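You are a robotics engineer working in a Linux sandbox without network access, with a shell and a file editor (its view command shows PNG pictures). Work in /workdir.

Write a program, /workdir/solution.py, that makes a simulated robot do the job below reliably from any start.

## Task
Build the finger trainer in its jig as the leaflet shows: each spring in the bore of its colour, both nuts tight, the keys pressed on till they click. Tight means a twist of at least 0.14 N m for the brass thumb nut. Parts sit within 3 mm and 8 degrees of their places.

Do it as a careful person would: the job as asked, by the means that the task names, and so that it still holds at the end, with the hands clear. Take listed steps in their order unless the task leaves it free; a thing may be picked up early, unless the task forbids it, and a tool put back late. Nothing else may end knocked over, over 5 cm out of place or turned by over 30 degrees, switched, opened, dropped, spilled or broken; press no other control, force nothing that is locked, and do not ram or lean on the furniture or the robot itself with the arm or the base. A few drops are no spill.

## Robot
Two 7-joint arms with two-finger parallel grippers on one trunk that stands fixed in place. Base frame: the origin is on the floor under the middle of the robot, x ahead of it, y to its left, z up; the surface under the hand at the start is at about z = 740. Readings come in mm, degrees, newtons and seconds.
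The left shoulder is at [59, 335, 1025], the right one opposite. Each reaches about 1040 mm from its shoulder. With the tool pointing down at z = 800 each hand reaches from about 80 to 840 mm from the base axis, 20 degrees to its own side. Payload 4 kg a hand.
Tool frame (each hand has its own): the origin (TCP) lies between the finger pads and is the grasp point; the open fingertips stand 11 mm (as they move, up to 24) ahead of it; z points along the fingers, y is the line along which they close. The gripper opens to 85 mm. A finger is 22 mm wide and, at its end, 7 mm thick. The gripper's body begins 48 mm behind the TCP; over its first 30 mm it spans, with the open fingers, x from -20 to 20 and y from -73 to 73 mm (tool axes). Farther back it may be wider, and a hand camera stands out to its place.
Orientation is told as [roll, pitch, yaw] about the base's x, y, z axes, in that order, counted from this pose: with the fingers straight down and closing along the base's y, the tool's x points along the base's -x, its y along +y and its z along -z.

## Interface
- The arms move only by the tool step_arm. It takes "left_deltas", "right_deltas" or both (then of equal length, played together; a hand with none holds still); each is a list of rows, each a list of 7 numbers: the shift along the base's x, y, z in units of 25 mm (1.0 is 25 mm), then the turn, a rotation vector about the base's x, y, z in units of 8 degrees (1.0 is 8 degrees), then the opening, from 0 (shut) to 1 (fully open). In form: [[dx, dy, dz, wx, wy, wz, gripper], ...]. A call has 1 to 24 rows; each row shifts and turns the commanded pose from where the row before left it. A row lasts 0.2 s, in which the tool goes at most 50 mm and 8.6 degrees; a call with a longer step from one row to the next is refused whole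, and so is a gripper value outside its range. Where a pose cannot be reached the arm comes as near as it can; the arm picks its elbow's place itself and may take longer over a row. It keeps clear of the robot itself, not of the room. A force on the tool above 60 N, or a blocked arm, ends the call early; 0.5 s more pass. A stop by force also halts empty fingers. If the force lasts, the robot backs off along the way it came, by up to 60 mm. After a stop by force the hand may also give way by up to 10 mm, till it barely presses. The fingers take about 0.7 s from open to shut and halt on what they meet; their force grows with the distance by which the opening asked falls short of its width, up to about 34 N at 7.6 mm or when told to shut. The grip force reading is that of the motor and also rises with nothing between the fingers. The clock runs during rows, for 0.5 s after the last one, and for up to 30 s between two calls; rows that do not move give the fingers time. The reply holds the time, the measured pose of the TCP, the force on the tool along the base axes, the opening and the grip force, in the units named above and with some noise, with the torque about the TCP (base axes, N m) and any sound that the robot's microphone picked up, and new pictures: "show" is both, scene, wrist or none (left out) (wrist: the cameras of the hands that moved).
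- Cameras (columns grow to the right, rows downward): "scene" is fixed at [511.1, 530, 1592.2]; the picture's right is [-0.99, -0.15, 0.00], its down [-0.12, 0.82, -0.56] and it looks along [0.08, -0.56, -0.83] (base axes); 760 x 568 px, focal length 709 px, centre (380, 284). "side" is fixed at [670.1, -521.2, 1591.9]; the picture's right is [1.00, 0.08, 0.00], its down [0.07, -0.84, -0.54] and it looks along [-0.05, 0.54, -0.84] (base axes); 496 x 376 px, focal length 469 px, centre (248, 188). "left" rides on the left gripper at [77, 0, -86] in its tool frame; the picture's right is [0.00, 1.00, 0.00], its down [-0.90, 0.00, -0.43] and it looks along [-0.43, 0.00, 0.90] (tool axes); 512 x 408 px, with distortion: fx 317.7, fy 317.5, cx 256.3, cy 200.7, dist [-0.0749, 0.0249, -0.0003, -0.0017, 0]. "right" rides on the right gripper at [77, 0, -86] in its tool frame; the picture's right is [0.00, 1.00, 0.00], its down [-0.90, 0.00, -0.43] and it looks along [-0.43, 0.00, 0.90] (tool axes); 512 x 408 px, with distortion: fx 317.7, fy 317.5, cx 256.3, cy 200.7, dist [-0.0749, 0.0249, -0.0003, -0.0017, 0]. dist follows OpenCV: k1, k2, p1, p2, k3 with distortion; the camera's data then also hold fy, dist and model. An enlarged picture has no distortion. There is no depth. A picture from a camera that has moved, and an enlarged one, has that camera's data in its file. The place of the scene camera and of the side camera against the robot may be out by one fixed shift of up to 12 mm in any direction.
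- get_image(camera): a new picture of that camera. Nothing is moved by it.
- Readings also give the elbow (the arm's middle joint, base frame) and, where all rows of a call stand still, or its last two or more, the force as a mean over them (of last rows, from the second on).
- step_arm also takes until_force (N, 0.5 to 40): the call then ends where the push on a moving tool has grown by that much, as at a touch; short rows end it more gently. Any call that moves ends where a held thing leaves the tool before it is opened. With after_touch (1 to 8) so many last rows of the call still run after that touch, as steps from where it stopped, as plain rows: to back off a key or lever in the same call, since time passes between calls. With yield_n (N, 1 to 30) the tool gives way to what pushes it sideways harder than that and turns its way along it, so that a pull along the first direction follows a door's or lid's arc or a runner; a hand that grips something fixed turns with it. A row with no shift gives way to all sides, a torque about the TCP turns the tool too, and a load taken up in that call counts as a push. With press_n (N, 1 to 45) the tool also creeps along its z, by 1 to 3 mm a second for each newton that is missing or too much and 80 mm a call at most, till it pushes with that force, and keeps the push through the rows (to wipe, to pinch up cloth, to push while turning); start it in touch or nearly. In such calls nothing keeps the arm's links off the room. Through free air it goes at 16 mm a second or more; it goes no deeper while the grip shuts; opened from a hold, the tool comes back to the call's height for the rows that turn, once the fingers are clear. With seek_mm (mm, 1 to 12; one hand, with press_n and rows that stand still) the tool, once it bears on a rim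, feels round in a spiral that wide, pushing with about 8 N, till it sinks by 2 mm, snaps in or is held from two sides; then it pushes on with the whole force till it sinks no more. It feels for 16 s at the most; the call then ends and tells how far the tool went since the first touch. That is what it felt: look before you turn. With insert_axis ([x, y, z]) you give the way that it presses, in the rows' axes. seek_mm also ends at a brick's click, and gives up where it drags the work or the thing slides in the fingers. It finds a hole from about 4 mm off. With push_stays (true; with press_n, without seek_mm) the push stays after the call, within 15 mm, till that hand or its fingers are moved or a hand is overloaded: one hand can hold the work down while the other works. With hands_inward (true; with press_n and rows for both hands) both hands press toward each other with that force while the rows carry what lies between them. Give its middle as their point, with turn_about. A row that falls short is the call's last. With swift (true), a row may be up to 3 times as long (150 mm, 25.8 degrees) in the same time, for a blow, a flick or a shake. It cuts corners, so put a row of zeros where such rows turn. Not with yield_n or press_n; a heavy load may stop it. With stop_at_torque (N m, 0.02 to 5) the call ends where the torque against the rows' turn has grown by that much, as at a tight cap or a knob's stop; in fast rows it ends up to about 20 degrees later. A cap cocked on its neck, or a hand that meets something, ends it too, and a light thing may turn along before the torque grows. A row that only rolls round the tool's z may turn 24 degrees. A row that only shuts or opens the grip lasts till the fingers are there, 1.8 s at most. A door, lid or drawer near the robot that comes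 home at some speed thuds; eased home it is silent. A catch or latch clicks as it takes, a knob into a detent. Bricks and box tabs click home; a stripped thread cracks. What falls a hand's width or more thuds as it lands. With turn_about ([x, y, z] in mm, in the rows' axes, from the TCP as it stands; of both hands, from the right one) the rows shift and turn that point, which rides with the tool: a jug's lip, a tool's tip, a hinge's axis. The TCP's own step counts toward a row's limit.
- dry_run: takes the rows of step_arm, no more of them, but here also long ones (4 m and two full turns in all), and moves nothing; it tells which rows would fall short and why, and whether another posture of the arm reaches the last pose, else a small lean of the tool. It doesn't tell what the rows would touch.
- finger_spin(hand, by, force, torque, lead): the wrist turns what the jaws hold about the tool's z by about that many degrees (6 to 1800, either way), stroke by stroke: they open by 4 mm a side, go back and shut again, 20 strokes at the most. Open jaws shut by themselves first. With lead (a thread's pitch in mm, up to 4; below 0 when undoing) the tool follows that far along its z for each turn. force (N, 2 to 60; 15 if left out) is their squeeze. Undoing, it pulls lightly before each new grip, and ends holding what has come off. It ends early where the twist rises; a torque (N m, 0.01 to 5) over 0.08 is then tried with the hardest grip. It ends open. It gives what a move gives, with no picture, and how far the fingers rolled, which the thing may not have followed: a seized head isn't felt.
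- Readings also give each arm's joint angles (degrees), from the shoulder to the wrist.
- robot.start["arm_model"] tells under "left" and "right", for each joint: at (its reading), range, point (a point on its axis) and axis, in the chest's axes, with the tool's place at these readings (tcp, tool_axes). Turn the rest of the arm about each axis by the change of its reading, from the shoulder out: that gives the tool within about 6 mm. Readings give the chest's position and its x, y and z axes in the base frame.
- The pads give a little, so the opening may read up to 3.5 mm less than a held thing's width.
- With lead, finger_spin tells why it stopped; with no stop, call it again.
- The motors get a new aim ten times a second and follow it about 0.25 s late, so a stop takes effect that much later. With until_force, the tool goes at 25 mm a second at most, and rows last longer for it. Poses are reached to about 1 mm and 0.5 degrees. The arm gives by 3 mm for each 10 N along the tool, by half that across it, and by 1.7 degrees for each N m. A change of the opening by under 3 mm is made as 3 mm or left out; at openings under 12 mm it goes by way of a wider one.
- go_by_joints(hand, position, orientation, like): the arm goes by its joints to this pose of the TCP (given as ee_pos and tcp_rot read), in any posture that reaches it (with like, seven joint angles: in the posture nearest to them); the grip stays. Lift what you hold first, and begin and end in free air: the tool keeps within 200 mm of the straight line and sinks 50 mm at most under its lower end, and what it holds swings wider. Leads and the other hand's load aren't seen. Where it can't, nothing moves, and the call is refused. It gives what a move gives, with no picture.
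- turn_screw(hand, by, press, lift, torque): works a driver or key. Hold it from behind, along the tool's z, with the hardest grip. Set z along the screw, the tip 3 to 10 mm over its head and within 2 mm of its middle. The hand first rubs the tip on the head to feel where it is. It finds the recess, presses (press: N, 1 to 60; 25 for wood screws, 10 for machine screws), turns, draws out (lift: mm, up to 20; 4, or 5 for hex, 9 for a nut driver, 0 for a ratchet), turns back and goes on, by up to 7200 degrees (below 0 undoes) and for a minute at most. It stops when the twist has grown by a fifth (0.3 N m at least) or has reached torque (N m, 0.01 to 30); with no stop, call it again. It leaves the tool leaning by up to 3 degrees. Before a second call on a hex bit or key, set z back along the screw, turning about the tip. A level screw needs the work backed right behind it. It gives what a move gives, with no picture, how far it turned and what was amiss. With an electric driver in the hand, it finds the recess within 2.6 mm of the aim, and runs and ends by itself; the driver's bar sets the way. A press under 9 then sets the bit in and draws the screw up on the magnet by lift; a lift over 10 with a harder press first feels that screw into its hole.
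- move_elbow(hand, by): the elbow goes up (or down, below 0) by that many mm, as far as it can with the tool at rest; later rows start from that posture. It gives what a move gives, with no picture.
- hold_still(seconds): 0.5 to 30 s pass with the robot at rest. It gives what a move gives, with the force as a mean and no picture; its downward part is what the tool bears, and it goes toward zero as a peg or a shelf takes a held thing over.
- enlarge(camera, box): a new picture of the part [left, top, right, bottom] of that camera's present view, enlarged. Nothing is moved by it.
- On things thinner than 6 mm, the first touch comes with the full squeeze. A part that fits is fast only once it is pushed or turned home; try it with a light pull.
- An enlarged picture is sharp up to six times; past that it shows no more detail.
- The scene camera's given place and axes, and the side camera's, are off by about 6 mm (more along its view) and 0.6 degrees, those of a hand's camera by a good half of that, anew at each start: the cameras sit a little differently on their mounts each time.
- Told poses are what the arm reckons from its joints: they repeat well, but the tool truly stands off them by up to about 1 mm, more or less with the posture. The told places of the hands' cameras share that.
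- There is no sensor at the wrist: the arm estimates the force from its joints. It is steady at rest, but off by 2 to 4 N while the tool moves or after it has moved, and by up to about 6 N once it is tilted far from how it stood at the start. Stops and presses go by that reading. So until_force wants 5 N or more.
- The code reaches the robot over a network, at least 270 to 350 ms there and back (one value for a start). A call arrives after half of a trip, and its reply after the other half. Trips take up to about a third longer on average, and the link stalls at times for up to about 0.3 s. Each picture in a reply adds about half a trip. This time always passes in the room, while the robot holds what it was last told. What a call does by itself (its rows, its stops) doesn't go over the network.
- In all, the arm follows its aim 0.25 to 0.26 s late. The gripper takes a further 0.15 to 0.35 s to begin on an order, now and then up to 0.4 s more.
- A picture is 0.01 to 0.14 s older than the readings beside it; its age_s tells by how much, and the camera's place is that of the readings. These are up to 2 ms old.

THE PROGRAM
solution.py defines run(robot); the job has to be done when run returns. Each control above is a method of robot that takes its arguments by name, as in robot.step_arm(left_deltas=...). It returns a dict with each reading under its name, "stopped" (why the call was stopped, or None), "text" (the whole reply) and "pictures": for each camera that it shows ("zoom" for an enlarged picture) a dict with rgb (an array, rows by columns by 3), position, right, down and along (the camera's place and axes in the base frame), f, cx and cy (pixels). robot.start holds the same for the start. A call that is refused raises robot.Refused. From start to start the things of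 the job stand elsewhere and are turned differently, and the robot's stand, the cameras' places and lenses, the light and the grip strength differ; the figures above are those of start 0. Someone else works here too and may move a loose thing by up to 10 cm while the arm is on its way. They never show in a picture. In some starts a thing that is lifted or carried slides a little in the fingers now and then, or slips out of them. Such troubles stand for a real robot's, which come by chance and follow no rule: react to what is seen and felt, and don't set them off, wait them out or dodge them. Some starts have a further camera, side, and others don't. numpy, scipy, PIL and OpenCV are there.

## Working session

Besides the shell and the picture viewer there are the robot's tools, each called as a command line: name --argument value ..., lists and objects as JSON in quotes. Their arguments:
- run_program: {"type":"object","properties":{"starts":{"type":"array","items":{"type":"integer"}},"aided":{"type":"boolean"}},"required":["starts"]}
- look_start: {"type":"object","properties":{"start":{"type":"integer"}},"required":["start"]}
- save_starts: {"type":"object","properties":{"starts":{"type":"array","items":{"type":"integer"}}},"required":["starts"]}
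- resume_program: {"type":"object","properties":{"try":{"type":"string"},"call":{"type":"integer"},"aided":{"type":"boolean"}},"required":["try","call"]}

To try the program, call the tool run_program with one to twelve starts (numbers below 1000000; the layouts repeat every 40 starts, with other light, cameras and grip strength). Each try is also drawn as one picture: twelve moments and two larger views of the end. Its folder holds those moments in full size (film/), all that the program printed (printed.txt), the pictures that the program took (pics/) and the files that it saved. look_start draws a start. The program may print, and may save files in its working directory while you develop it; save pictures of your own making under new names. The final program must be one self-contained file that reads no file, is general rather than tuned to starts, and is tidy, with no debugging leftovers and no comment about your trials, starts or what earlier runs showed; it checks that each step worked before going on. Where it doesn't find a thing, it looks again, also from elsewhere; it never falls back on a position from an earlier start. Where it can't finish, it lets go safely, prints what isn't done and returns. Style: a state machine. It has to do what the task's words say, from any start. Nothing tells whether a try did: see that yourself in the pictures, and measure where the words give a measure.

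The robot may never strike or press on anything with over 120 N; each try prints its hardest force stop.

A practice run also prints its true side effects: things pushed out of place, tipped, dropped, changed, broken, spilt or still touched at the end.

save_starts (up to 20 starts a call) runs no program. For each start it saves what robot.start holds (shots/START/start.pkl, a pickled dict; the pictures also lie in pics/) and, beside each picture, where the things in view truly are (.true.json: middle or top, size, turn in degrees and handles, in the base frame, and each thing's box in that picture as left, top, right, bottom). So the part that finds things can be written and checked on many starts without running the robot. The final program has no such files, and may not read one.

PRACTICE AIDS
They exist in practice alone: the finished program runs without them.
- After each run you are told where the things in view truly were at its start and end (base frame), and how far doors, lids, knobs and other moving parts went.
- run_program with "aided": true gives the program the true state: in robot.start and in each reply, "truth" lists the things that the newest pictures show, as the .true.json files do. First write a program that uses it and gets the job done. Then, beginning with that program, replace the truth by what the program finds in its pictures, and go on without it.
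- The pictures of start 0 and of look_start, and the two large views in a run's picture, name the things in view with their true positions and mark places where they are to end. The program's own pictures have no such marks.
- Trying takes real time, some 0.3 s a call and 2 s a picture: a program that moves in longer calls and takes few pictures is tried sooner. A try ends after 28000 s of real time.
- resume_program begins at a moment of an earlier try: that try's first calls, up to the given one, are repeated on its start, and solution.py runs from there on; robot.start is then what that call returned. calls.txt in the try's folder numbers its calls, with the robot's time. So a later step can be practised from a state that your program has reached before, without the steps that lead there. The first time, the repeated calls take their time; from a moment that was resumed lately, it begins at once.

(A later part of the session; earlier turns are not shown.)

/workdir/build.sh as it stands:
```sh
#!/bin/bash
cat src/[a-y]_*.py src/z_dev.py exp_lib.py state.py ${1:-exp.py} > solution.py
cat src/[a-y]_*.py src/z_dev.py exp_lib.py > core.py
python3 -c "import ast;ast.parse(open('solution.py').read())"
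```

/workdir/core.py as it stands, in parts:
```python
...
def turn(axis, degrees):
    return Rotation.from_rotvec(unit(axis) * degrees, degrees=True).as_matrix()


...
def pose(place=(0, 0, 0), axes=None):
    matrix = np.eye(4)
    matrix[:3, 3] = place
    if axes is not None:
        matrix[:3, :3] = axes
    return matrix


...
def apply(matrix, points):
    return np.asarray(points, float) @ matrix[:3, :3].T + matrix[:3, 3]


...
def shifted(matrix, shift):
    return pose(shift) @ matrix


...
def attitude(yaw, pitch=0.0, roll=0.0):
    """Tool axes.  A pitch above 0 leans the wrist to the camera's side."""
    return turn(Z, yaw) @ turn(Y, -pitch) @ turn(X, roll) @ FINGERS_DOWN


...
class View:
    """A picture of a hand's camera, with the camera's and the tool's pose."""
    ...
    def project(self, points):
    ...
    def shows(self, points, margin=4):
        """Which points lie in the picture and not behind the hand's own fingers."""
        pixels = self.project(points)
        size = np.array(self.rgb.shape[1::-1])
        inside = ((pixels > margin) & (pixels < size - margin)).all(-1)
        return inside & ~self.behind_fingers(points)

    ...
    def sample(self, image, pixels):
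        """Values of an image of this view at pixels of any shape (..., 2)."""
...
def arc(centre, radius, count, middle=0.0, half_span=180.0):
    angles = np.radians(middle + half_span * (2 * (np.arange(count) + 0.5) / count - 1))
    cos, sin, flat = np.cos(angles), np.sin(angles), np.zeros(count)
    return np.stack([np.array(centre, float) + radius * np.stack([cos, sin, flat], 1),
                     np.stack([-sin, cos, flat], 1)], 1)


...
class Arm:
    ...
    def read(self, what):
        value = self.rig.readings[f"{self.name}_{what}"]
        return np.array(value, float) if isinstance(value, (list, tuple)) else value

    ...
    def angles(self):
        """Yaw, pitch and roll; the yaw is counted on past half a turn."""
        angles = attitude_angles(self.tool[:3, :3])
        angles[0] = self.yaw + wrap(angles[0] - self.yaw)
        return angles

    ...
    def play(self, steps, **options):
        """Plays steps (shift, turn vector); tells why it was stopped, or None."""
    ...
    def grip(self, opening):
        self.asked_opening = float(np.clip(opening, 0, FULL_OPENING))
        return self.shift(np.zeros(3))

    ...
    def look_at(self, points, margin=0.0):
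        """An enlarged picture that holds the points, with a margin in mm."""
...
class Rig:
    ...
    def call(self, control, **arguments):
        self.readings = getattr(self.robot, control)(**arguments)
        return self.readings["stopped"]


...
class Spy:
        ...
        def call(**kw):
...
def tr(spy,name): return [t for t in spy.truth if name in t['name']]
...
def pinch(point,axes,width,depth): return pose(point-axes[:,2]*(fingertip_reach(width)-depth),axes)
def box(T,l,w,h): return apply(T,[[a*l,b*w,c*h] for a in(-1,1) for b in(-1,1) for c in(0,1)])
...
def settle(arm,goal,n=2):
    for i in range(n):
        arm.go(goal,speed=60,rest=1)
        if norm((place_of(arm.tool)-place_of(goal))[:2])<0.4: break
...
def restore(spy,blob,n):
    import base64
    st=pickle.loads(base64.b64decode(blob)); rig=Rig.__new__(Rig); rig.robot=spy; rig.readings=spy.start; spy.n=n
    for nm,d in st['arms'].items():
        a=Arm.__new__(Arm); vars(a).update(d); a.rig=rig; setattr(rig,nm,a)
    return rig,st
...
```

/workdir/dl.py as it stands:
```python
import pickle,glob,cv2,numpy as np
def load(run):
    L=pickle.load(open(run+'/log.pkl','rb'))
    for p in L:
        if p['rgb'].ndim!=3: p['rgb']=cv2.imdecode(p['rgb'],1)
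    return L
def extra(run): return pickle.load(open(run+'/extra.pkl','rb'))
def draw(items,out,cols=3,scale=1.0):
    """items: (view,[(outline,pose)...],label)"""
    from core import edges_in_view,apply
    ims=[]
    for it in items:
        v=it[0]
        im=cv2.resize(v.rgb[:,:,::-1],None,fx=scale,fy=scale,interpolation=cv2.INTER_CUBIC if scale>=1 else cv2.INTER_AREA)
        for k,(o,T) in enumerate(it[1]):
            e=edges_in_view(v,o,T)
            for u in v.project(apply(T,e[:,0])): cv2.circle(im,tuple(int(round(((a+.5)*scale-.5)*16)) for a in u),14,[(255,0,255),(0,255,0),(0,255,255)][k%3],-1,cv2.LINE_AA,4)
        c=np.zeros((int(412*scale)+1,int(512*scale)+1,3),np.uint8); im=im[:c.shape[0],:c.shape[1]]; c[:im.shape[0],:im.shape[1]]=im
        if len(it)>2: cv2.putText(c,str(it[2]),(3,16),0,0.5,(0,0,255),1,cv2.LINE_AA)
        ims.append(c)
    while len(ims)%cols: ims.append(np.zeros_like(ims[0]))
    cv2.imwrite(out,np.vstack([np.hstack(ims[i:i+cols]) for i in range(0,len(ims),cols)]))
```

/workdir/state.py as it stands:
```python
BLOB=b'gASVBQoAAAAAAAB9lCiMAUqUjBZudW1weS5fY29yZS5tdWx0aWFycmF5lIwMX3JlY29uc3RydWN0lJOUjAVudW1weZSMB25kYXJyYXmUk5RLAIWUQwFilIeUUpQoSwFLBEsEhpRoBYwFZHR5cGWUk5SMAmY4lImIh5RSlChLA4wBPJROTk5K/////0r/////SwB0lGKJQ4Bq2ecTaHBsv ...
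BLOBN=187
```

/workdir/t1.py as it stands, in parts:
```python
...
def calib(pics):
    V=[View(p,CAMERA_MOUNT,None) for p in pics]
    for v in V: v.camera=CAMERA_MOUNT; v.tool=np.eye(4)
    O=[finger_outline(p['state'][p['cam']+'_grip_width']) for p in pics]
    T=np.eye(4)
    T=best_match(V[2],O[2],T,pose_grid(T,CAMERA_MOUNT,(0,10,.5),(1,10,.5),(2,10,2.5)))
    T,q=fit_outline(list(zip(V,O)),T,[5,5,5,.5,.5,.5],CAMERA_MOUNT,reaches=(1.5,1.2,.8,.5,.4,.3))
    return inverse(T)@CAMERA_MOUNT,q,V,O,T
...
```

View /workdir/view/a.png

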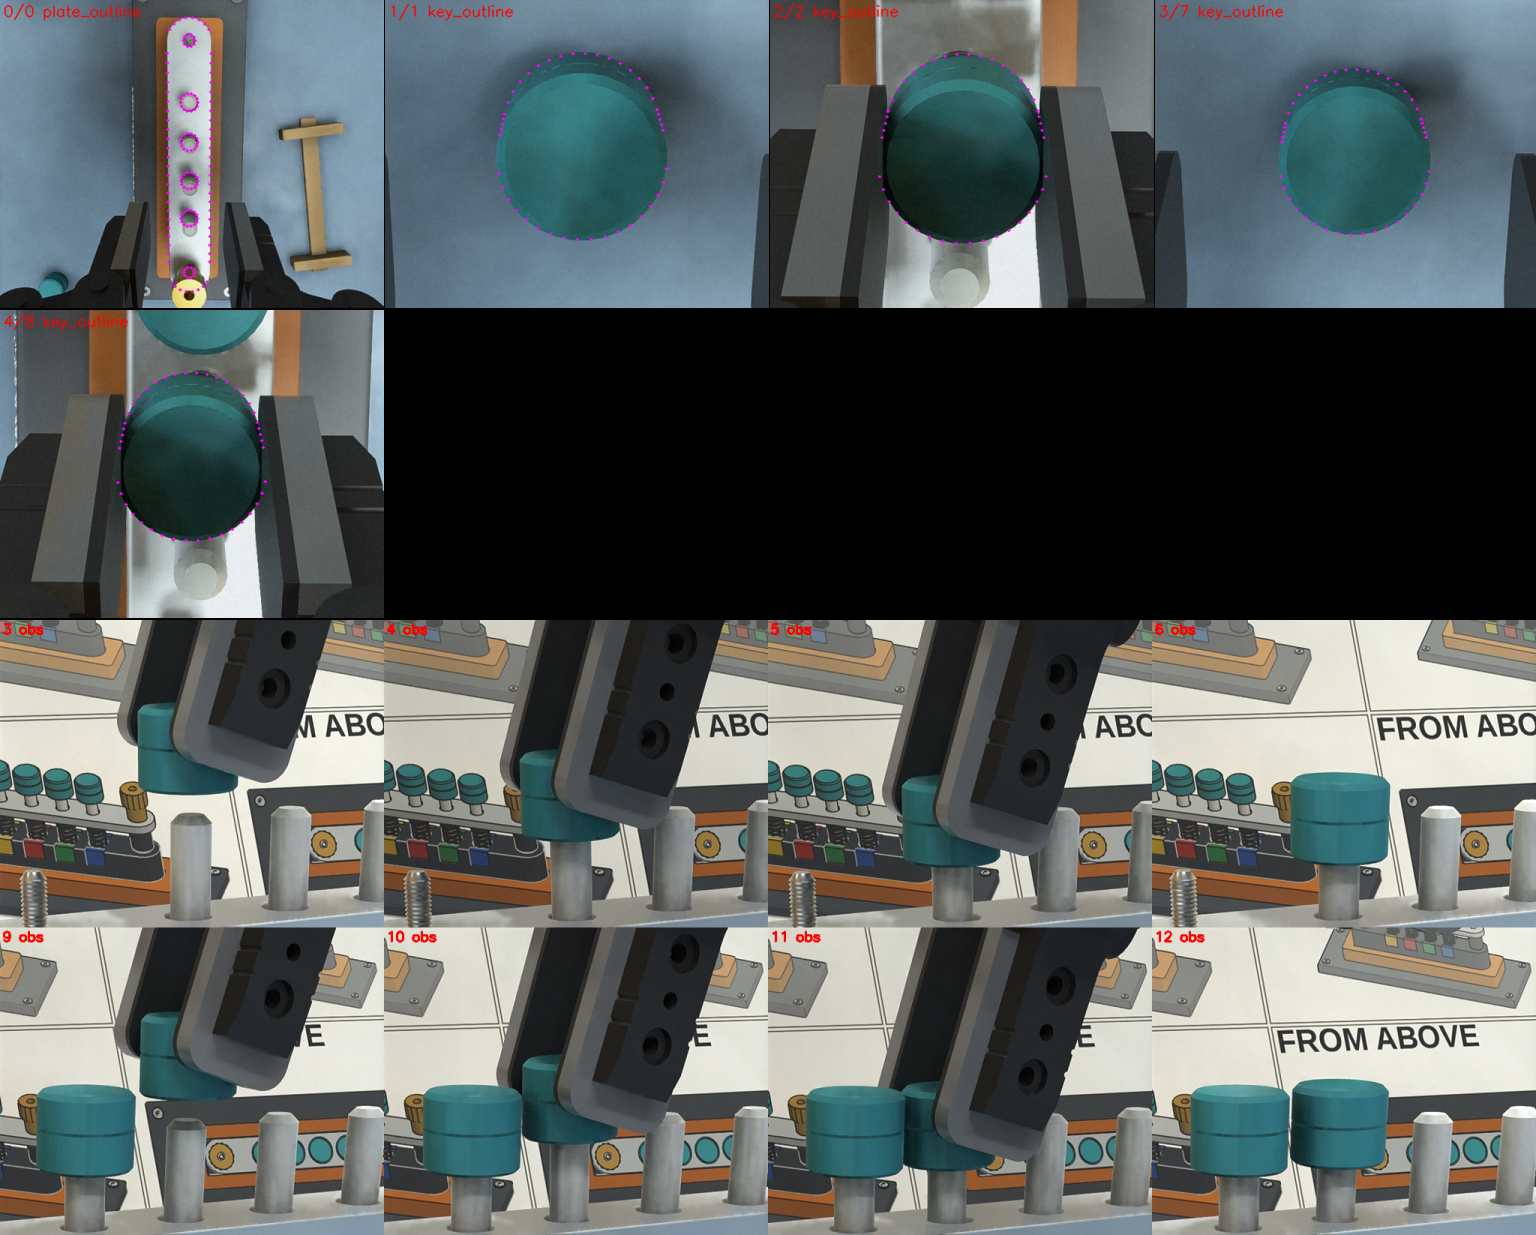

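```bash
cd /workdir && cat > exp.py <<'E'
def go(spy):
    rig,st=restore(spy,BLOB,BLOBN); L,R=rig.left,rig.right; J,F=st['J'],st['F']
    R.yaw=-154; R.asked_opening=28
    O=np.zeros(3); N=pose([700.6,-65.6,809.4])
    def nut():
        L.look_at(box(N,9,9,14),16); return [t['yaw'] for t in tr(spy,'nut')][1]-tr(spy,'frame')[0]['yaw']
    G=pinch(apply(N,[0,0,12]),attitude(-30),19,0)
    R.go(shifted(G,[0,0,8])); settle(R,G)
    spy.verbose=False
    def stroke(th,step,n):
        y=R.angles()[0]; s=R.play([(O,np.array([0,0,-step]))]*n,stop_at_torque=th)
        return ('STOP' if s else 'ran ',round(y-R.angles()[0],1),R.read('ft_torque')[2],[l for l in rig.readings['text'].split('\n') if 'heard' in l])
    for th in (.1,.15,.2,.3):
        R.go(G)
        print('free',th,[stroke(th,6,8) for i in range(3)])
    R.go(G); settle(R,G); R.grip(0); print('nut',nut())
    for th in (.1,.15,.2,.25,.3,.35,.4,.5,.7):
        for i in range(2):
            if R.angles()[0]<-200:
                R.grip(28); R.go(G); settle(R,G); R.grip(0)
            print('grip',th,stroke(th,6,8),nut(),R.read('grip_force'),R.opening)
    for step in (12,24):
      for th in (.3,.4,.5,.7):
        R.grip(28); R.go(G); settle(R,G); R.grip(0)
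        print('grip fast',step,th,stroke(th,step,5),nut())
    spy.verbose=True
    for th in (.25,.35,.6):
        R.grip(28); R.go(G); settle(R,G)
        rig.call('finger_spin',hand='right',by=180,lead=0.8,force=30,torque=th); R.yaw=-135; print(nut())
E
./build.sh
```

```text
(no output)
```

resume_program --try "runs/011_start0" --call 187 --aided true

```text
start 0: the program ran to its end; ended at 926 s after 211 calls; force stops 0; side effects: none; picture: runs/013_start0/film.png
truly, at the start (base frame, mm): black trainer frame middle [807.0, 170.0, 775.0], turned -91.0 degrees; silver guide plate middle [797.0, -35.0, 755.0], turned -79.0 degrees; yellow spring middle [628.0, 204.0, 776.0], turned -74.0 degrees; white plunger middle [549.0, 286.0, 765.0], turned -74.0 degrees; red spring middle [601.0, 300.0, 776.0], turned -74.0 degrees; white plunger middle [562.0, 238.0, 765.0], turned -74.0 degrees; green spring middle [642.0, 156.0, 776.0], turned -74.0 degrees; white plunger middle [576.0, 190.0, 765.0], turned -74.0 degrees; blue spring middle [614.0, 252.0, 776.0], turned -74.0 degrees; white plunger middle [590.0, 141.0, 765.0], turned -74.0 degrees; teal finger key middle [596.0, -106.0, 747.0], turned -119.0 degrees; teal finger key middle [558.0, -187.0, 747.0], turned -97.0 degrees; teal finger key middle [665.0, -162.0, 747.0], turned -90.0 degrees; teal finger key middle [787.0, -161.0, 747.0], turned -117.0 degrees; brass thumb nut middle [769.0, -230.0, 752.0], turned -82.0 degrees; brass thumb nut middle [739.0, -288.0, 752.0], turned -107.0 degrees
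truly, at the end (base frame, mm): black trainer frame middle [685.0, 1.0, 788.0], turned -90.0 degrees; silver guide plate middle [674.0, 2.0, 806.0], turned -90.0 degrees; yellow spring middle [689.0, 34.0, 782.0], turned -81.0 degrees; white plunger middle [673.0, 34.0, 806.0], turned -86.0 degrees; red spring middle [688.0, 12.0, 782.0], turned -77.0 degrees; white plunger middle [673.0, 12.0, 806.0], turned -84.0 degrees; green spring middle [688.0, -10.0, 782.0], turned -79.0 degrees; white plunger middle [673.0, -10.0, 806.0], turned -84.0 degrees; blue spring middle [688.0, -32.0, 782.0], turned -78.0 degrees; white plunger middle [672.0, -32.0, 807.0], turned -85.0 degrees; teal finger key middle [596.0, -106.0, 747.0], turned -119.0 degrees; teal finger key middle [558.0, -187.0, 747.0], turned -97.0 degrees; teal finger key middle [665.0, -162.0, 747.0], turned -90.0 degrees; teal finger key middle [787.0, -161.0, 747.0], turned -117.0 degrees; brass thumb nut middle [769.0, -230.0, 752.0], turned -82.0 degrees; brass thumb nut middle [665.0, -65.0, 818.0], turned -10.0 degrees
ched as far as the arm can: row 1 (row 1: joint 7 at its end (1 is at the shoulder); short by 2.0 mm and 8.0 degrees)
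  #383 902.8 r  14x [0.3 5.8 1.3]  -> [698.1, -85.2, 839.8] [0.1, -1.7, 40.9] F[3.8, -2.6, 1.5] w28.9 g0.0  right hand out of reach, approached as far as the arm can: row 1 (row 1: joint 7 at its end (1 is at the shoulder); short by 2.0 mm and 8.0 degrees)
  #384 903.9 r  24x [ 1.5 12.8  3.7]  -> [698.4, -86.3, 839.3] [0.1, -1.6, 40.9] F[3.8, -2.9, 1.3] w28.3 g0.0  right hand out of reach, approached as far as the arm can: row 1 (row 1: joint 7 at its end (1 is at the shoulder); short by 2.0 mm and 8.0 degrees)
  #385 904.9 r  14x [0.8 7.  2. ]  -> [695.7, -86.0, 836.8] [0.0, -1.6, 41.4] F[-1.5, -1.6, 0.4] w27.9 g0.1  right hand out of reach, approached as far as the arm can: row 1 (row 1: joint 7 at its end (1 is at the shoulder); short by 2.0 mm and 8.0 degrees)
  #386 907.8 r finger_spin  {'by': 180, 'lead': 0.8, 'force': 30, 'torque': 0.25} -> [695.5, -86.3, 836.5] [0.0, -1.6, 41.4] F[-1.0, -1.3, 0.8] w0.0 g27.1 the jaws are shut, and hold nothing fingers rolled: 0.0 | strokes: 0 | stopped: the jaws are shut, and hold nothing
80.0
  #388 909.9 r  1x [0. 0. 0.]  -> [695.5, -86.3, 836.5] [0.0, -1.6, 41.4] F[-1.1, -1.1, 0.8] w27.9 g0.1  
  #389 912.8 r  10x [ 4.9 20.9  9.1]  -> [701.1, -65.1, 846.3] [0.0, -0.1, -30.2] F[-0.6, -0.7, 0.1] w27.9 g0.1  
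  #390 914.0 r  2x [-0.7 -0.3 -0.7]  -> [700.3, -65.2, 845.0] [0.0, -0.1, -30.1] F[-1.0, -0.9, -0.1] w27.9 g0.1  
  #391 916.9 r finger_spin  {'by': 180, 'lead': 0.8, 'force': 30, 'torque': 0.35} -> [700.3, -65.2, 845.0] [0.0, -0.1, -30.1] F[-1.1, -0.9, -0.1] w0.0 g27.3 the jaws are shut, and hold nothing fingers rolled: 0.0 | strokes: 0 | stopped: the jaws are shut, and hold nothing
80.0
  #393 918.9 r  1x [0. 0. 0.]  -> [700.3, -65.2, 845.1] [0.0, -0.1, -29.6] F[-0.9, -0.4, -0.1] w27.9 g0.0  
  #394 919.9 r  1x [ 0.1 -0.2  0.5]  -> [700.3, -64.8, 846.0] [0.1, 0.4, -30.4] F[-1.1, -0.9, 1.3] w27.9 g0.1  
  #395 921.2 r  2x [ 0.1 -0.6 -0.4]  -> [700.1, -66.4, 845.1] [-0.3, 0.0, -29.8] F[-1.2, -2.6, 0.4] w27.9 g0.1  
  #396 922.4 r  2x [0.3 1.  0.5]  -> [700.0, -65.7, 845.1] [0.4, 0.0, -29.8] F[-0.5, -0.9, -0.7] w27.9 g0.2  
  #397 925.3 r finger_spin  {'by': 180, 'lead': 0.8, 'force': 30, 'torque': 0.6} -> [700.0, -65.7, 845.1] [0.4, 0.0, -29.8] F[-0.3, -0.9, -0.8] w0.0 g27.0 the jaws are shut, and hold nothing fingers rolled: 0.0 | strokes: 0 | stopped: the jaws are shut, and hold nothing
80.0
```

```bash
cd /workdir; cut -c1-300 runs/013_start0/printed.txt | head -44
```

```text
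  #188 590.5 r  16x [-0.4  0.2 -1.4]  -> [700.8, -65.7, 853.6] [-0.1, -0.2, -29.8] F[0.4, -1.5, -0.9] w27.6 g0.0  
  #189 591.7 r  2x [-0.4  0.3 -8. ]  -> [699.8, -65.6, 845.7] [-0.1, -0.2, -29.8] F[-0.3, -1.3, -0.3] w27.6 g0.0  
  #190 593.0 r  2x [ 0.6  0.2 -0.1]  -> [700.9, -64.8, 845.0] [0.2, 0.2, -30.3] F[1.1, -1.1, -0.5] w27.6 g0.1  
free 0.1 [('ran ', np.float64(48.2), np.float64(-0.16), []), ('STOP', np.float64(12.7), np.float64(-0.29), []), ('STOP', np.float64(8.1), np.float64(-0.05), [])]
free 0.15 [('ran ', np.float64(48.0), np.float64(-0.26), []), ('STOP', np.float64(5.8), np.float64(-0.12), []), ('ran ', np.float64(47.8), np.float64(-0.14), [])]
free 0.2 [('ran ', np.float64(48.1), np.float64(-0.18), []), ('ran ', np.float64(47.9), np.float64(-0.12), []), ('ran ', np.float64(48.2), np.float64(-0.02), [])]
free 0.3 [('ran ', np.float64(47.6), np.float64(-0.14), []), ('ran ', np.float64(48.2), np.float64(-0.07), []), ('ran ', np.float64(48.2), np.float64(-0.12), [])]
nut 93.0
grip 0.1 ('STOP', np.float64(0.7), np.float64(-0.11), []) 93.0 33.1 18.4
grip 0.1 ('STOP', np.float64(1.8), np.float64(-0.18), []) 93.0 33.3 18.8
grip 0.15 ('STOP', np.float64(1.8), np.float64(-0.08), []) 93.0 33.9 18.8
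grip 0.15 ('STOP', np.float64(2.9), np.float64(-0.12), []) 93.0 33.9 18.8
grip 0.2 ('STOP', np.float64(35.6), np.float64(-0.29), []) 86.0 33.5 17.7
grip 0.2 ('STOP', np.float64(2.2), np.float64(-0.12), []) 85.0 33.5 17.7
grip 0.25 ('STOP', np.float64(2.5), np.float64(-0.17), []) 85.0 33.3 18.1
grip 0.25 ('STOP', np.float64(2.4), np.float64(-0.21), []) 85.0 33.8 18.4
grip 0.3 ('STOP', np.float64(6.0), np.float64(-0.1), []) 84.0 33.8 18.8
grip 0.3 ('STOP', np.float64(39.8), np.float64(-0.03), []) 84.0 33.9 18.4
grip 0.35 ('ran ', np.float64(47.4), np.float64(0.22), []) 84.0 33.1 18.4
grip 0.35 ('ran ', np.float64(48.1), np.float64(0.12), []) 83.0 34.1 18.4
grip 0.4 ('STOP', np.float64(28.3), np.float64(0.07), []) 83.0 34.0 18.1
grip 0.4 ('ran ', np.float64(47.7), np.float64(0.14), []) 81.0 33.8 18.8
grip 0.5 ('STOP', np.float64(45.1), np.float64(-0.2), []) 81.0 27.2 0.0
grip 0.5 ('ran ', np.float64(48.1), np.float64(0.04), []) 81.0 27.1 0.0
grip 0.7 ('ran ', np.float64(48.2), np.float64(-0.21), []) 81.0 26.8 0.0
grip 0.7 ('ran ', np.float64(48.1), np.float64(0.09), []) 81.0 27.5 0.0
grip fast 12 0.3 ('ran ', np.float64(59.9), np.float64(0.02), []) 81.0
grip fast 12 0.4 ('ran ', np.float64(60.2), np.float64(-0.23), []) 82.0
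grip fast 12 0.5 ('ran ', np.float64(60.4), np.float64(-0.16), []) 81.0
grip fast 12 0.7 ('ran ', np.float64(59.8), np.float64(-0.26), []) 81.0
grip fast 24 0.3 ('ran ', np.float64(120.3), np.float64(-0.07), []) 82.0
grip fast 24 0.4 ('ran ', np.float64(119.7), np.float64(-0.08), []) 82.0
grip fast 24 0.5 ('ran ', np.float64(120.2), np.float64(-0.19), []) 82.0
grip fast 24 0.7 ('ran ', np.float64(120.2), np.float64(-0.14), []) 82.0
  #378 894.6 r  1x [0. 0. 0.]  -> [695.4, -89.1, 837.8] [-0.1, -1.4, -78.8] F[-3.5, -5.0, 1.0] w27.6 g0.0  
  #379 898.7 r  24x [ 2.3 10.9  3.6]  -> [701.9, -80.9, 843.3] [0.1, -1.5, 39.9] F[8.8, -1.2, 3.5] w28.3 g0.1  right hand out of reach, approached as far as the arm can: row 16 (row 16: joint 7 at its end (1 is at the shoulder); short by 1.0 mm and 7.0 degrees)
  #380 899.7 r  24x [ 2.3 10.9  3.6]  -> [700.3, -81.3, 842.8] [0.1, -1.5, 40.1] F[6.8, -2.3, 3.0] w28.3 g0.0  right hand out of reach, approached as far as the arm can: row 1 (row 1: joint 7 at its end (1 is at the shoulder); short by 2.0 mm and 8.0 degrees)
  #381 900.7 r  4x [0.4 1.8 0.6]  -> [699.6, -81.8, 841.9] [-0.1, -1.9, 40.5] F[6.2, -2.0, 3.0] w28.9 g0.0  right hand out of reach, approached as far as the arm can: row 1 (row 1: joint 7 at its end (1 is at the shoulder); short by 2.0 mm and 8.0 degrees)
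  #382 901.8 r  24x [ 0.5 10.6  2.4]  -> [699.1, -82.9, 841.6] [-0.1, -1.9, 40.6] F[5.4, -1.5, 2.8] w28.9 g0.0  right hand out of reach, approached as far as the arm can: row 1 (row 1: joint 7 at its end (1 is at the shoulder); short by 2.0 mm and 8.0 degrees)
  #383 902.8 r  14x [0.3 5.8 1.3]  -> [698.1, -85.2, 839.8] [0.1, -1.7, 40.9] F[3.8, -2.6, 1.5] w28.9 g0.0  right hand out of reach, approached as far as the arm can: row 1 (row 1: joint 7 at its end (1 is at the shoulder); short by 2.0 mm and 8.0 degrees)
  #384 903.9 r  24x [ 1.5 12.8  3.7]  -> [698.4, -86.3, 839.3] [0.1, -1.6, 40.9] F[3.8, -2.9, 1.3] w28.3 g0.0  right hand out of reach, approached as far as the arm can: row 1 (row 1: joint 7 at its end (1 is at the shoulder); short by 2.0 mm and 8.0 degrees)
  #385 904.9 r  14x [0.8 7.  2. ]  -> [695.7, -86.0, 836.8] [0.0, -1.6, 41.4] F[-1.5, -1.6, 0.4] w27.9 g0.1  right hand out of reach, approached as far as the arm can: row 1 (row 1: joint 7 at its end (1 is at the shoulder); short by 2.0 mm and 8.0 degrees)
  #386 907.8 r finger_spin  {'by': 180, 'lead': 0.8, 'force': 30, 'torque': 0.25} -> [695.5, -86.3, 836.5] [0.0, -1.6, 41.4] F[-1.0, -1.3, 0.8] w0.0 g27.1 the jaws are shut, and hold nothing fingers rolled: 0.0 | strokes: 0 | stopped: the jaws are shut, and hold nothing
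80.0
```

```bash
cd /workdir && python3 - <<'E'
import dl,glob,cv2,numpy as np
ims=[]
for r in ['runs/007_start2','runs/007_start22','runs/007_start26','runs/007_start33']:
    L=dl.load(r); S=[p for p in L if p['tag']=='survey']
    print(r,[(p['cam'],p['rgb'].shape) for p in S])
    ims.append(np.hstack([cv2.resize(p['rgb'][::-1,::-1,::-1],(448,357),interpolation=cv2.INTER_AREA) for p in S if p['cam'] in('left','right')][:4]))
cv2.imwrite('view/a.png',np.vstack(ims))
ims=[cv2.resize(cv2.imread(sorted(glob.glob(f'shots/{i}/pics/*scene.png'))[0]),(190,142),interpolation=cv2.INTER_AREA) for i in range(40)]
cv2.imwrite('view/b.png',np.vstack([np.hstack(ims[i:i+8]) for i in range(0,40,8)]))
E
```

```text
runs/007_start2 [('left', (408, 512, 3)), ('left', (408, 512, 3)), ('right', (408, 512, 3)), ('right', (408, 512, 3))]
runs/007_start22 [('left', (408, 512, 3)), ('left', (408, 512, 3)), ('right', (408, 512, 3)), ('right', (408, 512, 3))]
runs/007_start26 [('left', (408, 512, 3)), ('left', (408, 512, 3)), ('right', (408, 512, 3)), ('right', (408, 512, 3))]
runs/007_start33 [('left', (408, 512, 3)), ('left', (408, 512, 3)), ('right', (408, 512, 3)), ('right', (408, 512, 3))]
```

View /workdir/view/a.png

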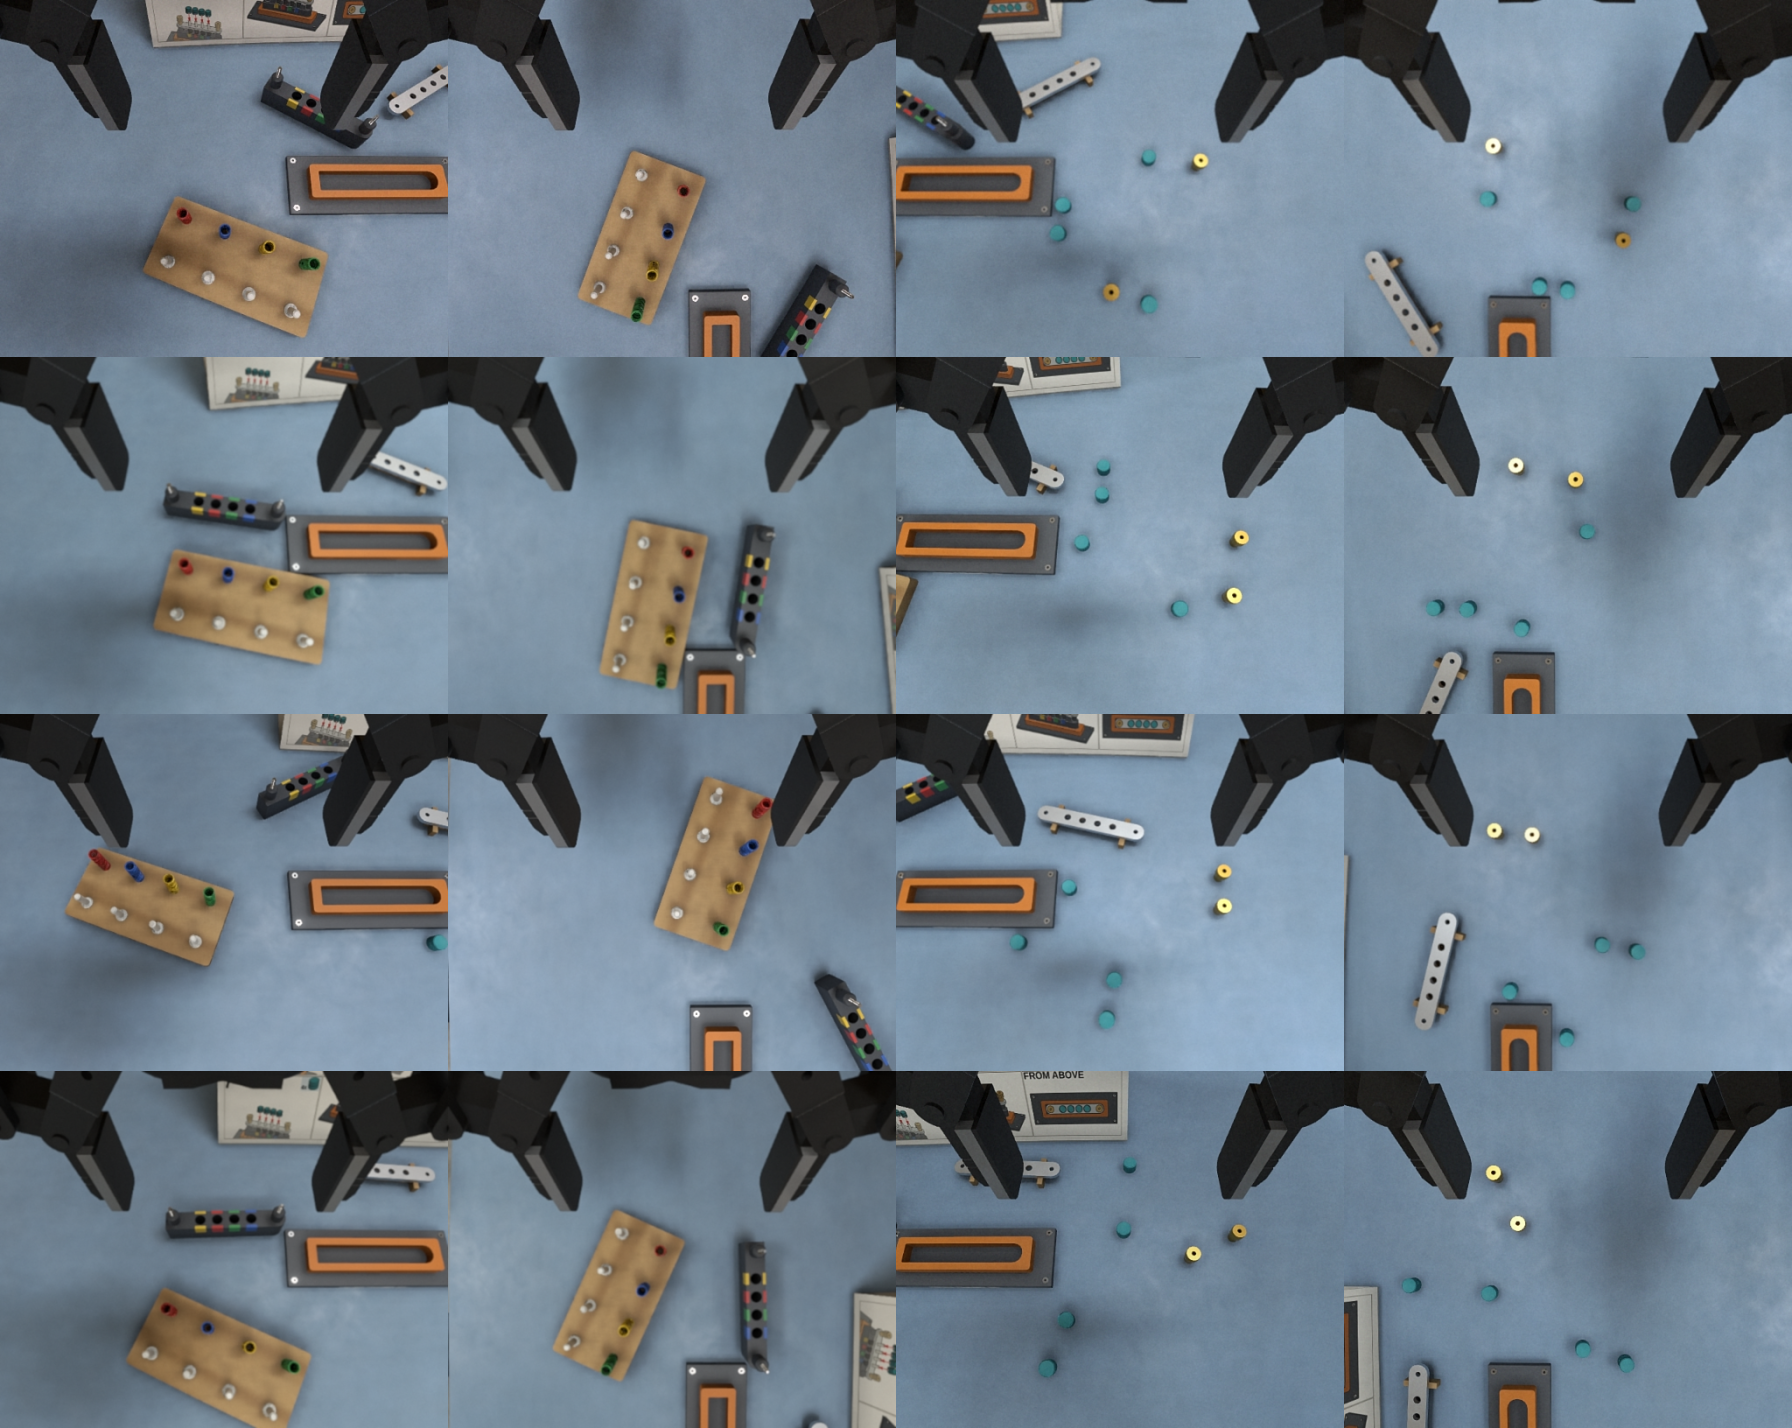

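View /workdir/view/b.png

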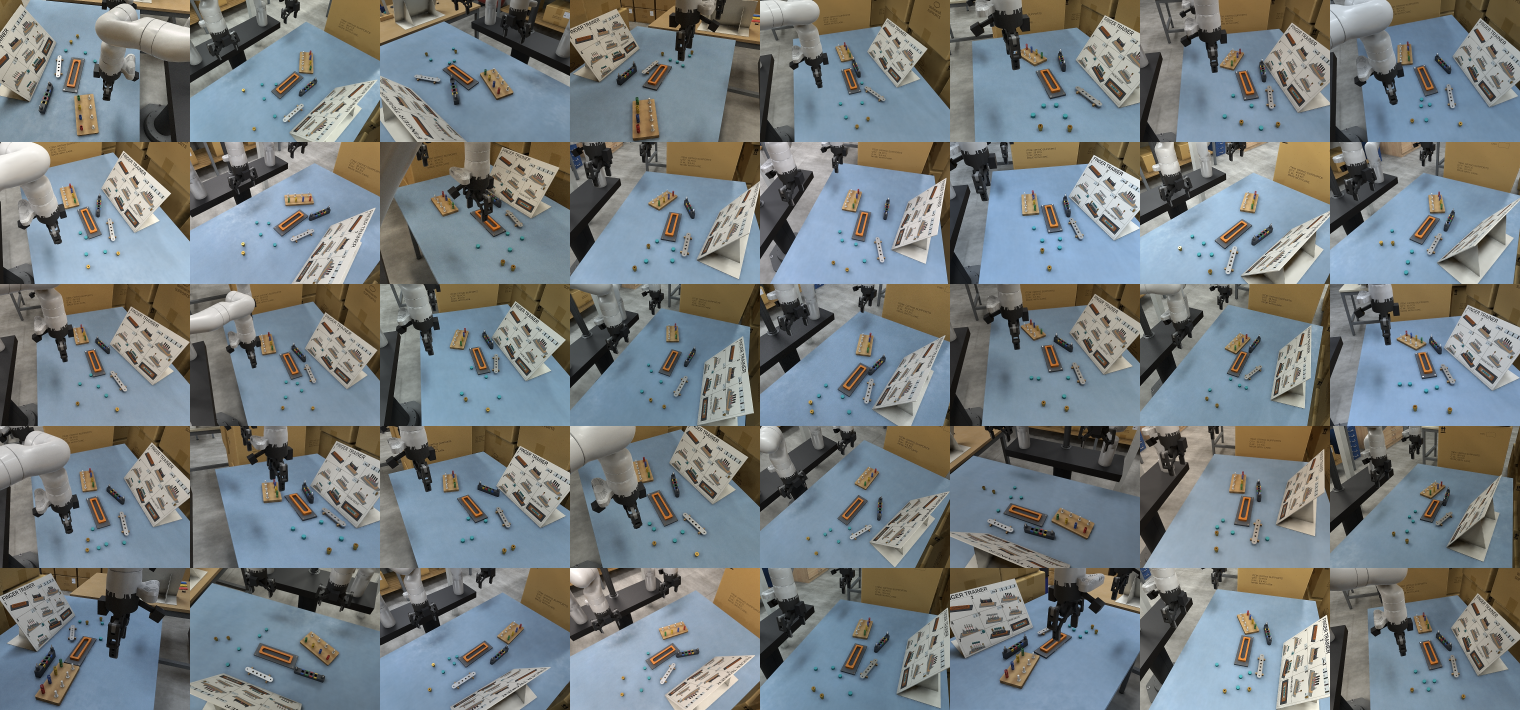

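```bash
cd /workdir && cat t1.py | head -40; python3 - <<'E'
import dl,pickle
E=dl.extra('runs/007_start2'); print(E.keys()); print(str(E)[:900])
L=dl.load('runs/007_start2'); print([(p['tag'],p['cam']) for p in L]); print(L[-1].keys())
st=pickle.load(open('shots/0/start.pkl','rb')); 
for s in('left','right'):
    m=st['arm_model'][s]; print(s,m['range'],m['axis'],m['at'])
E
```

```text
from core import *
from dl import *
def calib(pics):
    V=[View(p,CAMERA_MOUNT,None) for p in pics]
    for v in V: v.camera=CAMERA_MOUNT; v.tool=np.eye(4)
    O=[finger_outline(p['state'][p['cam']+'_grip_width']) for p in pics]
    T=np.eye(4)
    T=best_match(V[2],O[2],T,pose_grid(T,CAMERA_MOUNT,(0,10,.5),(1,10,.5),(2,10,2.5)))
    T,q=fit_outline(list(zip(V,O)),T,[5,5,5,.5,.5,.5],CAMERA_MOUNT,reaches=(1.5,1.2,.8,.5,.4,.3))
    return inverse(T)@CAMERA_MOUNT,q,V,O,T
def jig_outline(eye):
    z=0;a,b,pa,pb=90,22,78.65,12.65
    return [line((-84,s*b,z),(84,s*b,z),20) for s in(-1,1)]+[line((s*a,-16,z),(s*a,16,z),10) for s in(-1,1)]+[line((-75,s*pb,z),(64,s*pb,z),20) for s in(-1,1)]+[line((-pa,-10,z),(-pa,10,z),8),arc((66,0,z),pb,12,0,85)]
def six(T): return np.r_[T[:3,3],turn_vector(T[:3,:3])]
if __name__=='__main__':
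  for run in sorted(glob.glob('runs/00[67]_*')):
    L=load(run)
    for h in('left','right'):
        m,q,V,O,T=calib([p for p in L if p['tag']=='fing' and p['cam']==h])
        s=f"{run[9:]} {h[0]} {six(inverse(CAMERA_MOUNT)@m)} q{q:.2f} |"
        for p in L:
            if p['tag']=='jig' and p['cam']==h:
                v=View(p,m,85); J=pose([700,0,764],turn(Z,-90))
                J=best_match(v,jig_outline,J,pose_grid(J,J,(0,6,.5),(1,6,.5)))
                J,q=fit_outline([(v,jig_outline)],J,[3,3,3,.01,.01,2],reaches=(1.5,1,.6,.4))
                s+=f" {J[:3,3]-[700,0,764]} {heading(J[:3,0]):.2f} {q:.2f}"
        print(s)
dict_keys(['truth'])
{'truth': [{'name': 'black trainer frame', 'centre': [801.0, 72.0, 775.0], 'size': [156.0, 24.0, 70.0], 'yaw': -121.0, 'tilt': 0, 'foot_top_z': [740.0, 810.0]}, {'name': 'silver guide plate', 'centre': [849.0, -107.0, 755.0], 'size': [156.0, 24.0, 6.0], 'yaw': -58.0, 'tilt': 0, 'foot_top_z': [752.0, 758.0]}, {'name': 'yellow spring', 'centre': [617.0, 152.0, 776.0], 'size': [13.0, 13.0, 40.0], 'yaw': -111.0, 'tilt': 0, 'foot_top_z': [756.0, 796.0]}, {'name': 'white plunger', 'centre': [602.0, 264.0, 765.0], 'size': [15.0, 15.0, 42.0], 'yaw': -111.0, 'tilt': 0, 'foot_top_z': [744.0, 786.0]}, {'name': 'red spring', 'centre': [653.0, 245.0, 776.0], 'size': [13.0, 13.0, 40.0], 'yaw': -111.0, 'tilt': 0, 'foot_top_z': [756.0, 796.0]}, {'name': 'white plunger', 'centre': [584.0, 218.0, 765.0], 'size': [15.0, 15.0, 42.0], 'yaw': -111.0, 'tilt': 0, 'foot_top_z': [744.0, 786.0]}, {'name': 'green s
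[('fing', 'left'), ('fing', 'left'), ('fing', 'left'), ('survey', 'left'), ('survey', 'left'), ('jig', 'left'), ('jig', 'left'), ('jig', 'left'), ('fing', 'right'), ('fing', 'right'), ('fing', 'right'), ('survey', 'right'), ('survey', 'right'), ('jig', 'right'), ('jig', 'right'), ('jig', 'right')]
dict_keys(['position', 'right', 'down', 'along', 'f', 'cx', 'cy', 'age_s', 'rgb', 'cam', 'tag', 'call', 'truth', 'state'])
left [[-175.0, 175.0], [-126.0, 126.0], [-175.0, 175.0], [2.0, 145.0], [-175.0, 175.0], [-117.0, 117.0], [-175.0, 175.0]] [[0.0, 0.0, -1.0], [-0.2277, 0.9737, 0.0], [0.5165, 0.1208, 0.8477], [0.4736, 0.7845, -0.4003], [0.7593, -0.594, -0.2657], [0.6161, 0.7876, 0.0], [0.0006, -0.0005, -1.0]] [-13.16, 32.04, -49.0, 84.54, 24.54, 74.54, 141.98]
right [[-175.0, 175.0], [-126.0, 126.0], [-175.0, 175.0], [2.0, 145.0], [-175.0, 175.0], [-117.0, 117.0], [-175.0, 175.0]] [[0.0, 0.0, 1.0], [0.0387, 0.9993, 0.0], [-0.5386, 0.0209, -0.8423], [-0.5186, 0.7797, 0.3509], [-0.7711, -0.6038, 0.202], [-0.6162, 0.7876, 0.0022], [-0.0013, -0.0038, 1.0]] [-2.22, 32.61, -40.62, 76.55, 20.87, 78.15, 142.08]
```

```bash
cd /workdir && cat > cs.py <<'E'
from core import *
import dl,glob,t1,matplotlib; matplotlib.use('Agg'); import matplotlib.pyplot as plt
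D={}
for run in sorted(glob.glob('runs/00[67]_*')):
    L=dl.load(run); T=dl.extra(run)['truth']
    for h in('left','right'):
        m=t1.calib([p for p in L if p['tag']=='fing' and p['cam']==h])[0]
        for p in L:
            if p['tag']!='survey' or p['cam']!=h: continue
            v=View(p,m,85); lg=np.log(v.smooth+4); mat=np.median(lg.reshape(-1,3),0); rel=lg-mat
            print(run[9:],h[0],np.exp(mat).round(),end=' | ')
            rng=np.random.default_rng(0)
            def add(n,P):
                P=P[v.shows(P)]
                if len(P): D.setdefault(n,[]).append(v.sample(rel,v.project(P)))
            for t in T:
                n=t['name']; c=np.array([*t['centre'][:2],t['foot_top_z'][1]]); Tt=pose(c,turn(Z,t['yaw']))
                if 'key' in n: add('key',arc(c,5,10)[:,0])
                elif 'nut' in n: add('nut',arc(c,6,20)[:,0])
                elif 'spring' in n: add(n,arc(c-3*Z,5.5,30)[:,0])
                elif 'plunger' in n: add('plunger',arc(c-27*Z,4,10)[:,0]); add('wood',arc(c-30*Z,18,10)[:,0])
                elif 'plate' in n: add('plate',apply(Tt,[[x,y,0] for x in range(-60,61,10) for y in(-8,8)]))
                elif 'frame' in n: add('frame',apply(Tt,[[x,y,-36] for x in (-52,-46,46,52) for y in(-6,0,6)]))
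            add('orange',np.array([[700+x,y,764] for x in(-17,17) for y in range(-80,81,16)]))
            add('base',np.array([[700+x,y,750] for x in(-33,33) for y in range(-80,81,16)]))
            add('mat',np.array([[x,y,740] for x in(400,440,480) for y in range(-400,401,40)]))
    print()
f,a=plt.subplots(1,2,figsize=(17,8))
col={'key':'c','nut':'olive','red spring':'r','blue spring':'b','yellow spring':'gold','green spring':'g','plunger':'violet','wood':'tan','plate':'gray','frame':'k','orange':'darkorange','base':'purple','mat':'skyblue'}
for n,V in D.items():
    V=np.concatenate(V); a[0].scatter(V[:,0]-V[:,1],V[:,2]-V[:,1],s=4,c=col[n],label=n); a[1].scatter(V[:,0]-V[:,2],V.max(1)*0+V[:,1],s=4,c=col[n])
a[0].legend(markerscale=4); a[0].grid(); a[1].grid(); a[0].set_xlabel('R-G'); a[0].set_ylabel('B-G'); a[1].set_xlabel('R-B'); a[1].set_ylabel('G'); plt.tight_layout(); plt.savefig('view/a.png',dpi=90)
E
python3 cs.py
```

```text
Traceback (most recent call last):
  File "/workdir/cs.py", line 2, in <module>
    import dl,glob,t1,matplotlib; matplotlib.use('Agg'); import matplotlib.pyplot as plt
    ^^^^^^^^^^^^^^^^^^^^^^^^^^^^
ModuleNotFoundError: No module named 'matplotlib'
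```

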